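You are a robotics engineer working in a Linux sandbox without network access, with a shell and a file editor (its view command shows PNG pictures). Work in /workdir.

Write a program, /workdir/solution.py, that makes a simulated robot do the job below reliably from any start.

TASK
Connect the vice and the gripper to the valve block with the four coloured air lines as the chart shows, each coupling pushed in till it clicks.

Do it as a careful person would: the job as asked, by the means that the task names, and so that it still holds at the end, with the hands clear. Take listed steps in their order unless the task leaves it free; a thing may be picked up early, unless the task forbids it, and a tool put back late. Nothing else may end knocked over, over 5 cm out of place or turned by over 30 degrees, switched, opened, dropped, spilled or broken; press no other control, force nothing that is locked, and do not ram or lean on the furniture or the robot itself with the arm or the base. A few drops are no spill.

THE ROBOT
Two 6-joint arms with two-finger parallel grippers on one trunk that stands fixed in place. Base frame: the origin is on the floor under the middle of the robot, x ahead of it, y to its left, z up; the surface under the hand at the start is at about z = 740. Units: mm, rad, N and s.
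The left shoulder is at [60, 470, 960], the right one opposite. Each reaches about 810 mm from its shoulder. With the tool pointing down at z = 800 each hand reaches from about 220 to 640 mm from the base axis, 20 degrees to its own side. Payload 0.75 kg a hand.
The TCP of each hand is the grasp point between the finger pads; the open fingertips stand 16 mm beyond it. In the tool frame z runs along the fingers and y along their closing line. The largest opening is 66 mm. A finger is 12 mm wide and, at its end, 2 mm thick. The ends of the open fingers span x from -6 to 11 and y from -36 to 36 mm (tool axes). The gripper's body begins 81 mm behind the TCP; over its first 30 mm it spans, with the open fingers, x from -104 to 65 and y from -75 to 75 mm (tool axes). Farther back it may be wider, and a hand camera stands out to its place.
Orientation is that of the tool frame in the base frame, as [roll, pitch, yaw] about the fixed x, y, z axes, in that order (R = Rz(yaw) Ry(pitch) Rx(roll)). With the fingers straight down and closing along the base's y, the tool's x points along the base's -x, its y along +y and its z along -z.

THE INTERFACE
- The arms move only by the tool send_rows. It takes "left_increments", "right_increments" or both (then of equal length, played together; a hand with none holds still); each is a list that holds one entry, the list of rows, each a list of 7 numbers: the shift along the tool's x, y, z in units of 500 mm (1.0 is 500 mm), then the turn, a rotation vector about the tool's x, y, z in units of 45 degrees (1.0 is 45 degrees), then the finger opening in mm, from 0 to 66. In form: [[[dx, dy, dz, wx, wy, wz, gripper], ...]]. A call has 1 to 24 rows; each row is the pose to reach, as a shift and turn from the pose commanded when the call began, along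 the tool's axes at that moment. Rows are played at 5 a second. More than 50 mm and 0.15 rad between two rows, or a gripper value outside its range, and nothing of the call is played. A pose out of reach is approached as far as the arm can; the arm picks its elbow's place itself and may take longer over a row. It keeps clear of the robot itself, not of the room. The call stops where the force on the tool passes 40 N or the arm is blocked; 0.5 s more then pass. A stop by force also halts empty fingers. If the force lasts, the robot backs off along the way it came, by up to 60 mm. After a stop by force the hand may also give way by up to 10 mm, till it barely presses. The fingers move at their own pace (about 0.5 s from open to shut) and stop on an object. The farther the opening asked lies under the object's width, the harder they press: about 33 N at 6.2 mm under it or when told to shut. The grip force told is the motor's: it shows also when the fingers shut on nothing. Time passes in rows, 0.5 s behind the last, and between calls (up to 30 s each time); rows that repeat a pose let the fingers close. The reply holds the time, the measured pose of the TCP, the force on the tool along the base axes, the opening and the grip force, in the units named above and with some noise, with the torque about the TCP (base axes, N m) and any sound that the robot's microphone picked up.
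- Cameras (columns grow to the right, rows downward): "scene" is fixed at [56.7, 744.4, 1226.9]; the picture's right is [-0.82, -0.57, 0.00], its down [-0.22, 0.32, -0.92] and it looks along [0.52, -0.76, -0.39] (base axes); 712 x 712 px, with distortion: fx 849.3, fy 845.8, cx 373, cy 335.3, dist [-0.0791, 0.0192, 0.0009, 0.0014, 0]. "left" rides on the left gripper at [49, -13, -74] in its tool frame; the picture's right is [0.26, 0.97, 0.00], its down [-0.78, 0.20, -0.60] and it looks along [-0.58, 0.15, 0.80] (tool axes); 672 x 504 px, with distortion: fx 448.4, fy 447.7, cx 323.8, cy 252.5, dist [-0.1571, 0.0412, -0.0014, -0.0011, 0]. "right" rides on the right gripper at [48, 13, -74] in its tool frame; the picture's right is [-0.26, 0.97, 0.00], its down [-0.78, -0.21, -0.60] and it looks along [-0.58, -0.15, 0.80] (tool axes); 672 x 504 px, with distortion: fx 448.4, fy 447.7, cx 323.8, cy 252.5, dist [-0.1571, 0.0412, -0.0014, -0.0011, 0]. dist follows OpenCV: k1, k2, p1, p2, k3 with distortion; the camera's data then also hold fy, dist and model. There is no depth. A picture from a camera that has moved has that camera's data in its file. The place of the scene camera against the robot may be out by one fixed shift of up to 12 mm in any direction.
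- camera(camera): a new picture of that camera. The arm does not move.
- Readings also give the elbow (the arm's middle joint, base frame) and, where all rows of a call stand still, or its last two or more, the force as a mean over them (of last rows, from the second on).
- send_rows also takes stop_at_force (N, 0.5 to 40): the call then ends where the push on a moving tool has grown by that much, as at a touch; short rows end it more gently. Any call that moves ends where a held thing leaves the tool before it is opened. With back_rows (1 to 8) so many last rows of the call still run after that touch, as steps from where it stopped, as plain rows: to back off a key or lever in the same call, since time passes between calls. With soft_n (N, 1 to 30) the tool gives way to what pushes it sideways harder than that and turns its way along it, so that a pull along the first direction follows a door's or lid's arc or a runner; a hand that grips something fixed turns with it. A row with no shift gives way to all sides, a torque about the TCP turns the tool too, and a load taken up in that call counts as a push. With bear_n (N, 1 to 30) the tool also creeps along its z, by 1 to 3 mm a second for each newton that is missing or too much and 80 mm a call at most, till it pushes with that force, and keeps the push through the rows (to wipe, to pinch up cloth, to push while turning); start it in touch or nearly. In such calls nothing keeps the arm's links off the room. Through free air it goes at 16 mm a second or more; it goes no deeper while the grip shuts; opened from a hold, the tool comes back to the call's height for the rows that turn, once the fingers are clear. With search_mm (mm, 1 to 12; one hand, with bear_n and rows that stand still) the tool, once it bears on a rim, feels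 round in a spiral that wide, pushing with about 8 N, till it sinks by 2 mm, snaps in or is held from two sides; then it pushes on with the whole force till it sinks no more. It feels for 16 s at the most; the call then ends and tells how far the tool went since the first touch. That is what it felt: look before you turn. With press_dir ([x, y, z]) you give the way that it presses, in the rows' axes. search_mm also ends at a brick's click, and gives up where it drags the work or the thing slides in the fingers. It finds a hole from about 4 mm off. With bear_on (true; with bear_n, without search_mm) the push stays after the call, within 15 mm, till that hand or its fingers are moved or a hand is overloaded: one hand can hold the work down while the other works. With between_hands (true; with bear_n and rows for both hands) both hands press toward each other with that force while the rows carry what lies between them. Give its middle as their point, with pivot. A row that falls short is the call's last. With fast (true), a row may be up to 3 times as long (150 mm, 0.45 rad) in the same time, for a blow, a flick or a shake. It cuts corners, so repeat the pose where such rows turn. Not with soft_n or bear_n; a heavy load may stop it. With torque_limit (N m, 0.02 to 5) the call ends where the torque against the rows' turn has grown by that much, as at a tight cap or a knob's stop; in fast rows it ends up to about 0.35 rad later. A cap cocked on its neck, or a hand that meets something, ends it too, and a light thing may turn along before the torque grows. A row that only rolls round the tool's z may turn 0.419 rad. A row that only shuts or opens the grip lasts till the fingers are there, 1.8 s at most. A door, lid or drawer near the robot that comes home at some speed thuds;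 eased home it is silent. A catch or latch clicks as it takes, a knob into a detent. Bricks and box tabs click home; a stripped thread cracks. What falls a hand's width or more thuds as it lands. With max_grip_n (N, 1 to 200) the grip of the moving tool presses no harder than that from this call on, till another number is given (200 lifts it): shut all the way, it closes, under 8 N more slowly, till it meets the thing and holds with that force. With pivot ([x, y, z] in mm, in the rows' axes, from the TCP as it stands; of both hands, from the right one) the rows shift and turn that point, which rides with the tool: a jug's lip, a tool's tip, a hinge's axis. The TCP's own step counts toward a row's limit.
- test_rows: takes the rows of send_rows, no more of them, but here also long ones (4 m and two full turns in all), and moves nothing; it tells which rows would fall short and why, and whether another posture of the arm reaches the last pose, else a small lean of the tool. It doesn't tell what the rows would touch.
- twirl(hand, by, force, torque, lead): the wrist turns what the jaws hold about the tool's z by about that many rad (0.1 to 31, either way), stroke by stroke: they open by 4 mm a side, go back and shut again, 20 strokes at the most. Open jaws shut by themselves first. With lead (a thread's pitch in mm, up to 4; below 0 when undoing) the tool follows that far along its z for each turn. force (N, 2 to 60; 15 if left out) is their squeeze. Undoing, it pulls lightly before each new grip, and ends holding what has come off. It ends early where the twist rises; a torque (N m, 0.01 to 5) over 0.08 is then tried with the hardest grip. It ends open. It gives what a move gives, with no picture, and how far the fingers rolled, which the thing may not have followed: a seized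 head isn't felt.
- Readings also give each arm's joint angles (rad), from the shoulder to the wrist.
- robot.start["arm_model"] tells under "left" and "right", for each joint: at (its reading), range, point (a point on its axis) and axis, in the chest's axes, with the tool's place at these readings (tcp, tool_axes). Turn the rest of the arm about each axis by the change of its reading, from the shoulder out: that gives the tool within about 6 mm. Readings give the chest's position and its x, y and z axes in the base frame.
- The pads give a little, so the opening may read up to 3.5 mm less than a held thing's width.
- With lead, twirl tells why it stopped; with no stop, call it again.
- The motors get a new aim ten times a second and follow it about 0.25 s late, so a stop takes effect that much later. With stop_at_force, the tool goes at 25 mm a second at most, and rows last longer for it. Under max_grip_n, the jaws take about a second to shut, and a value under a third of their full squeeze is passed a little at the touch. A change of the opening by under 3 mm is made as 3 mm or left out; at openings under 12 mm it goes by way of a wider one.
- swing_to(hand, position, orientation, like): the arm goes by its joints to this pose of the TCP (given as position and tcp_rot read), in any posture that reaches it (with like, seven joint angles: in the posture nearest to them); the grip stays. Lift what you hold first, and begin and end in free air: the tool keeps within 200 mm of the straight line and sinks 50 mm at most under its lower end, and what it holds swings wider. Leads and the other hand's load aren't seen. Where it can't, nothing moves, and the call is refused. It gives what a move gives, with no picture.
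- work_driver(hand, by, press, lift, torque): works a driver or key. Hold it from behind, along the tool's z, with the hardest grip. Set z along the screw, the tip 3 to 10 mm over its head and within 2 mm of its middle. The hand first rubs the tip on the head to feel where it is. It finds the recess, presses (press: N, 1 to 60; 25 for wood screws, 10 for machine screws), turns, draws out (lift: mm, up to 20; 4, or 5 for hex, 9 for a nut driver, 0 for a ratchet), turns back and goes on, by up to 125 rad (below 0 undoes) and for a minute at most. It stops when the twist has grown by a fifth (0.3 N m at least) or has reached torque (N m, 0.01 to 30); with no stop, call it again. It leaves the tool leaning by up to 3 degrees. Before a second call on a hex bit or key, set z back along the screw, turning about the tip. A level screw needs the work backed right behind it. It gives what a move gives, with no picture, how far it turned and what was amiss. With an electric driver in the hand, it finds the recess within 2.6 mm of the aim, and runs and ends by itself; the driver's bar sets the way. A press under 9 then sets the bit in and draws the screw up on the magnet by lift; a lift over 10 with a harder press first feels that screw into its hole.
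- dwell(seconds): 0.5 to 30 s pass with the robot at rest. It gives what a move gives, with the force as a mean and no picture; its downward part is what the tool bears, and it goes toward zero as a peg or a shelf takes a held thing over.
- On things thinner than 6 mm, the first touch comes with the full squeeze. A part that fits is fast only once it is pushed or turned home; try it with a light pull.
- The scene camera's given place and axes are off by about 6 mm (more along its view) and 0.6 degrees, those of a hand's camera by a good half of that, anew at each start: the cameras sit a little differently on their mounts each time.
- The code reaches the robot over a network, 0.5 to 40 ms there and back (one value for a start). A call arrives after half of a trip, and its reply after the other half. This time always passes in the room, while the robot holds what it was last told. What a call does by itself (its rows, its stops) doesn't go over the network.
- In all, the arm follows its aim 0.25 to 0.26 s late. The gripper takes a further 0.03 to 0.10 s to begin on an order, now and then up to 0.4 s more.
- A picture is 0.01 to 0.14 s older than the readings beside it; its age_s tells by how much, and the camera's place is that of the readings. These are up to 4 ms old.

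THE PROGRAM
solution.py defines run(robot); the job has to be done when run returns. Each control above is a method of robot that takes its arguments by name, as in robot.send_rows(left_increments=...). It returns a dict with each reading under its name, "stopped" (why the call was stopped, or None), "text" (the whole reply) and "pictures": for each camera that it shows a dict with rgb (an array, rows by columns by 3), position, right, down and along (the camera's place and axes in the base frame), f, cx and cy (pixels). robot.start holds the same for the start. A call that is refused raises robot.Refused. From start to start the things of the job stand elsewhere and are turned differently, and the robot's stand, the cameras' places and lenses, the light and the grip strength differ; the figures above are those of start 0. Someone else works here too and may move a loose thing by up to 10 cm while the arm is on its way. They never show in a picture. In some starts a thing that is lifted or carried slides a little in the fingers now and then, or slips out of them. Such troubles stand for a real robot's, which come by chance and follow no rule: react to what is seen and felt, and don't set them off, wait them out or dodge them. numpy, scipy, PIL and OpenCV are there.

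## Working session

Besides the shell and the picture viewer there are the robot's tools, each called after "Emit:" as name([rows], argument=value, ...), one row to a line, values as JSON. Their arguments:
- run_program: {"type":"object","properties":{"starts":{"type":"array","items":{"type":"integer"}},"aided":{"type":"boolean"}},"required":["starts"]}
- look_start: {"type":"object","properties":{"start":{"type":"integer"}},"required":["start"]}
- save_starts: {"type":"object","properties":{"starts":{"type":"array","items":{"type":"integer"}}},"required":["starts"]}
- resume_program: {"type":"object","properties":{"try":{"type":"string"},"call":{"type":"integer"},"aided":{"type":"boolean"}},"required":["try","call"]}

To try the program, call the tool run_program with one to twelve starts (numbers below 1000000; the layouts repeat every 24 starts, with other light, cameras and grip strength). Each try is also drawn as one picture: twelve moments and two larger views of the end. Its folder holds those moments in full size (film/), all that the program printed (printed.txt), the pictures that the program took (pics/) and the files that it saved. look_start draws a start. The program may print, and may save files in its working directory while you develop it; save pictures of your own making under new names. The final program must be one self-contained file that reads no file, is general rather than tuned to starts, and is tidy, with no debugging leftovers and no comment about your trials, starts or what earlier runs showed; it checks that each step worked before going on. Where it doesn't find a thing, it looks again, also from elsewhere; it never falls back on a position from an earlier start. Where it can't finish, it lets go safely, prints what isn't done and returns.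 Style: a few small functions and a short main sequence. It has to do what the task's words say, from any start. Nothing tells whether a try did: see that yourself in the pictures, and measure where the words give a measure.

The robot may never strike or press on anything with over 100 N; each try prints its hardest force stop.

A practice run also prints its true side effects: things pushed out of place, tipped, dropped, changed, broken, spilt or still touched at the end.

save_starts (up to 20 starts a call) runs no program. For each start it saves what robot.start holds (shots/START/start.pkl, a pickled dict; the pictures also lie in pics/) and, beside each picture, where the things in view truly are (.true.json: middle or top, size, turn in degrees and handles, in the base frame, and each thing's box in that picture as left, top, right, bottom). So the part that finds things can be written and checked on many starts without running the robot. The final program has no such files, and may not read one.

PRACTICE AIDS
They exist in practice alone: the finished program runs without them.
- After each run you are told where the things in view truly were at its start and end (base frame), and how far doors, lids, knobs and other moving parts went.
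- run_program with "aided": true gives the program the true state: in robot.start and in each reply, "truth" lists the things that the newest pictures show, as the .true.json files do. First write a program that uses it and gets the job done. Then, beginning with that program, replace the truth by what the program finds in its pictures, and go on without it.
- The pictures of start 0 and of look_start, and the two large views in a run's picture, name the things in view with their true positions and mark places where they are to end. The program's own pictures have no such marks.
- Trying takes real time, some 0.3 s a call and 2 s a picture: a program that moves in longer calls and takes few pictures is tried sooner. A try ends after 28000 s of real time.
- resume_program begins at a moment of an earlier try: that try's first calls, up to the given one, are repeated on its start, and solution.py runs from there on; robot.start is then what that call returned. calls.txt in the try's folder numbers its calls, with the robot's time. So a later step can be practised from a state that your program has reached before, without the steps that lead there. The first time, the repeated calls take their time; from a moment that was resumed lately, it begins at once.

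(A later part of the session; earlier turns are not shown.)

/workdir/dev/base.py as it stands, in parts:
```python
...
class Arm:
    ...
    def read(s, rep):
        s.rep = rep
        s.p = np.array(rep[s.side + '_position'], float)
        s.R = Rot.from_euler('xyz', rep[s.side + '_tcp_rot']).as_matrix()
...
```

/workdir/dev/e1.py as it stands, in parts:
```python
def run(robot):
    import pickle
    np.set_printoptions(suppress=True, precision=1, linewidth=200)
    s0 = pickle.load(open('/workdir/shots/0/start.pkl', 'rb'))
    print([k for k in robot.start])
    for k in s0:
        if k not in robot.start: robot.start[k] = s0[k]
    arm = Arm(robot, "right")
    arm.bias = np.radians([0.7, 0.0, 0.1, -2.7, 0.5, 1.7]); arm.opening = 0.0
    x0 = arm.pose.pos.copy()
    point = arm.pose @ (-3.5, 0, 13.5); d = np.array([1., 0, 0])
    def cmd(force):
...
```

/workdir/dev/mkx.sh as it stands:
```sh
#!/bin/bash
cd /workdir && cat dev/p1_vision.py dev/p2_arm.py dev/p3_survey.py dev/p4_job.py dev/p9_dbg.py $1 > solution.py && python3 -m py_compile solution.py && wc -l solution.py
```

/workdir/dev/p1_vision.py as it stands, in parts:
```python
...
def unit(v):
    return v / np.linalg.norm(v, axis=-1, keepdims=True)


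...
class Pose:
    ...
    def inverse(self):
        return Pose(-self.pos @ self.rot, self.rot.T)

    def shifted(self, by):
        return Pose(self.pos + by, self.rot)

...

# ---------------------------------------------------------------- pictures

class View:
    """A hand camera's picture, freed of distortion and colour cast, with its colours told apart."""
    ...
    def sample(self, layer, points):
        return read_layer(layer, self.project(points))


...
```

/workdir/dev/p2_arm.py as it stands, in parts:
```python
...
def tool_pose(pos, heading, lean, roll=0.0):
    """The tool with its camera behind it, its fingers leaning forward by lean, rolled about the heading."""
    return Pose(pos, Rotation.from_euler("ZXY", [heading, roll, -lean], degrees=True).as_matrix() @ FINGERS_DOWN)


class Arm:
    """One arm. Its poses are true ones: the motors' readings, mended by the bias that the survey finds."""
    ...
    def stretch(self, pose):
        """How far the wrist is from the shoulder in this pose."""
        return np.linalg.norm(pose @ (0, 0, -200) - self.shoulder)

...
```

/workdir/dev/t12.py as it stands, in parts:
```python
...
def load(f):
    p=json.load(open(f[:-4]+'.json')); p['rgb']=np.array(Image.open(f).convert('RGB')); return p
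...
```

```bash
cd /workdir; cat > dev/vis_st.py <<'E'
import sys,json,pickle,cv2,numpy as np
src=''.join(open(f'/workdir/dev/{f}.py').read() for f in ('p1_vision','p2_arm','p3_survey','p4_job','p9_dbg'))
exec(src)
s=pickle.load(open('shots/0/start.pkl','rb'))
class R: start=s
arm=Arm(R,'left'); v=View(s['pictures']['left']); mount=arm.read.inverse()@v.camera
im=cv2.imread('runs/014_start0/dbg/107.jpg')[::-1,::-1]
ims=[cv2.imread(f'runs/014_start0/dbg/{n:03d}.jpg')[::-1,::-1].max(2) for n in (16,21,30,34,28,42,3,4,5)]
free=(np.max(ims,0)>90).astype(np.float32); free=cv2.erode(free,np.ones((9,9)))
def vis(st):
    back,aside,up,h,l=st
    tool=tool_pose((-back,aside,783+up),h,l); v.camera=tool@mount
    X,Y=np.meshgrid(np.arange(40,-330,-2.),np.arange(650,-350,-2.),indexing='ij'); P=np.stack([X,Y,0*X+747],-1)
    m=v.sample(free,P); el=unit(v.camera.pos-P)[...,2]
    o=np.stack([m*(el>0.5)*255,m*(el>0.7)*255,m*(el>0.85)*255],-1).astype(np.uint8)
    for x in (0,-278): cv2.line(o,(0,(40-x)//2),(500,(40-x)//2),(0,0,255))
    for y in range(-300,700,100): cv2.line(o,((650-y)//2,0),((650-y)//2,185 if y in (0,300) else 10),(0,200,0))
    ss=[int(arm.stretch(tool.shifted((fx,fy,0)))) for fx,fy in ((560,0),(435,-100),(435,100),(500,100))]
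    cv2.putText(o,f'{st} {ss}',(5,180),0,0.45,(0,255,255),1)
    return o
sts=eval(sys.argv[1])
o=[vis(x) for x in sts]
while len(o)%3: o.append(o[0]*0)
cv2.imwrite('v/a.png',np.vstack([np.hstack(o[i:i+3]) for i in range(0,len(o),3)]))
E
python3 dev/vis_st.py "[(220,230,260,-82,-10),(150,130,240,-30,-15),(260,130,240,-50,-20),(180,330,220,-60,-25),(100,200,260,0,-25),(60,200,280,0,-35),(100,380,260,0,-25),(150,200,260,-90,-25),(150,350,260,-90,-25),(120,160,280,-15,-25),(150,300,280,90,-10),(150,120,280,-90,-20),(200,200,280,-100,-20),(120,260,300,-15,-25),(120,360,300,0,-20)]"
```

```text
(no output)
```

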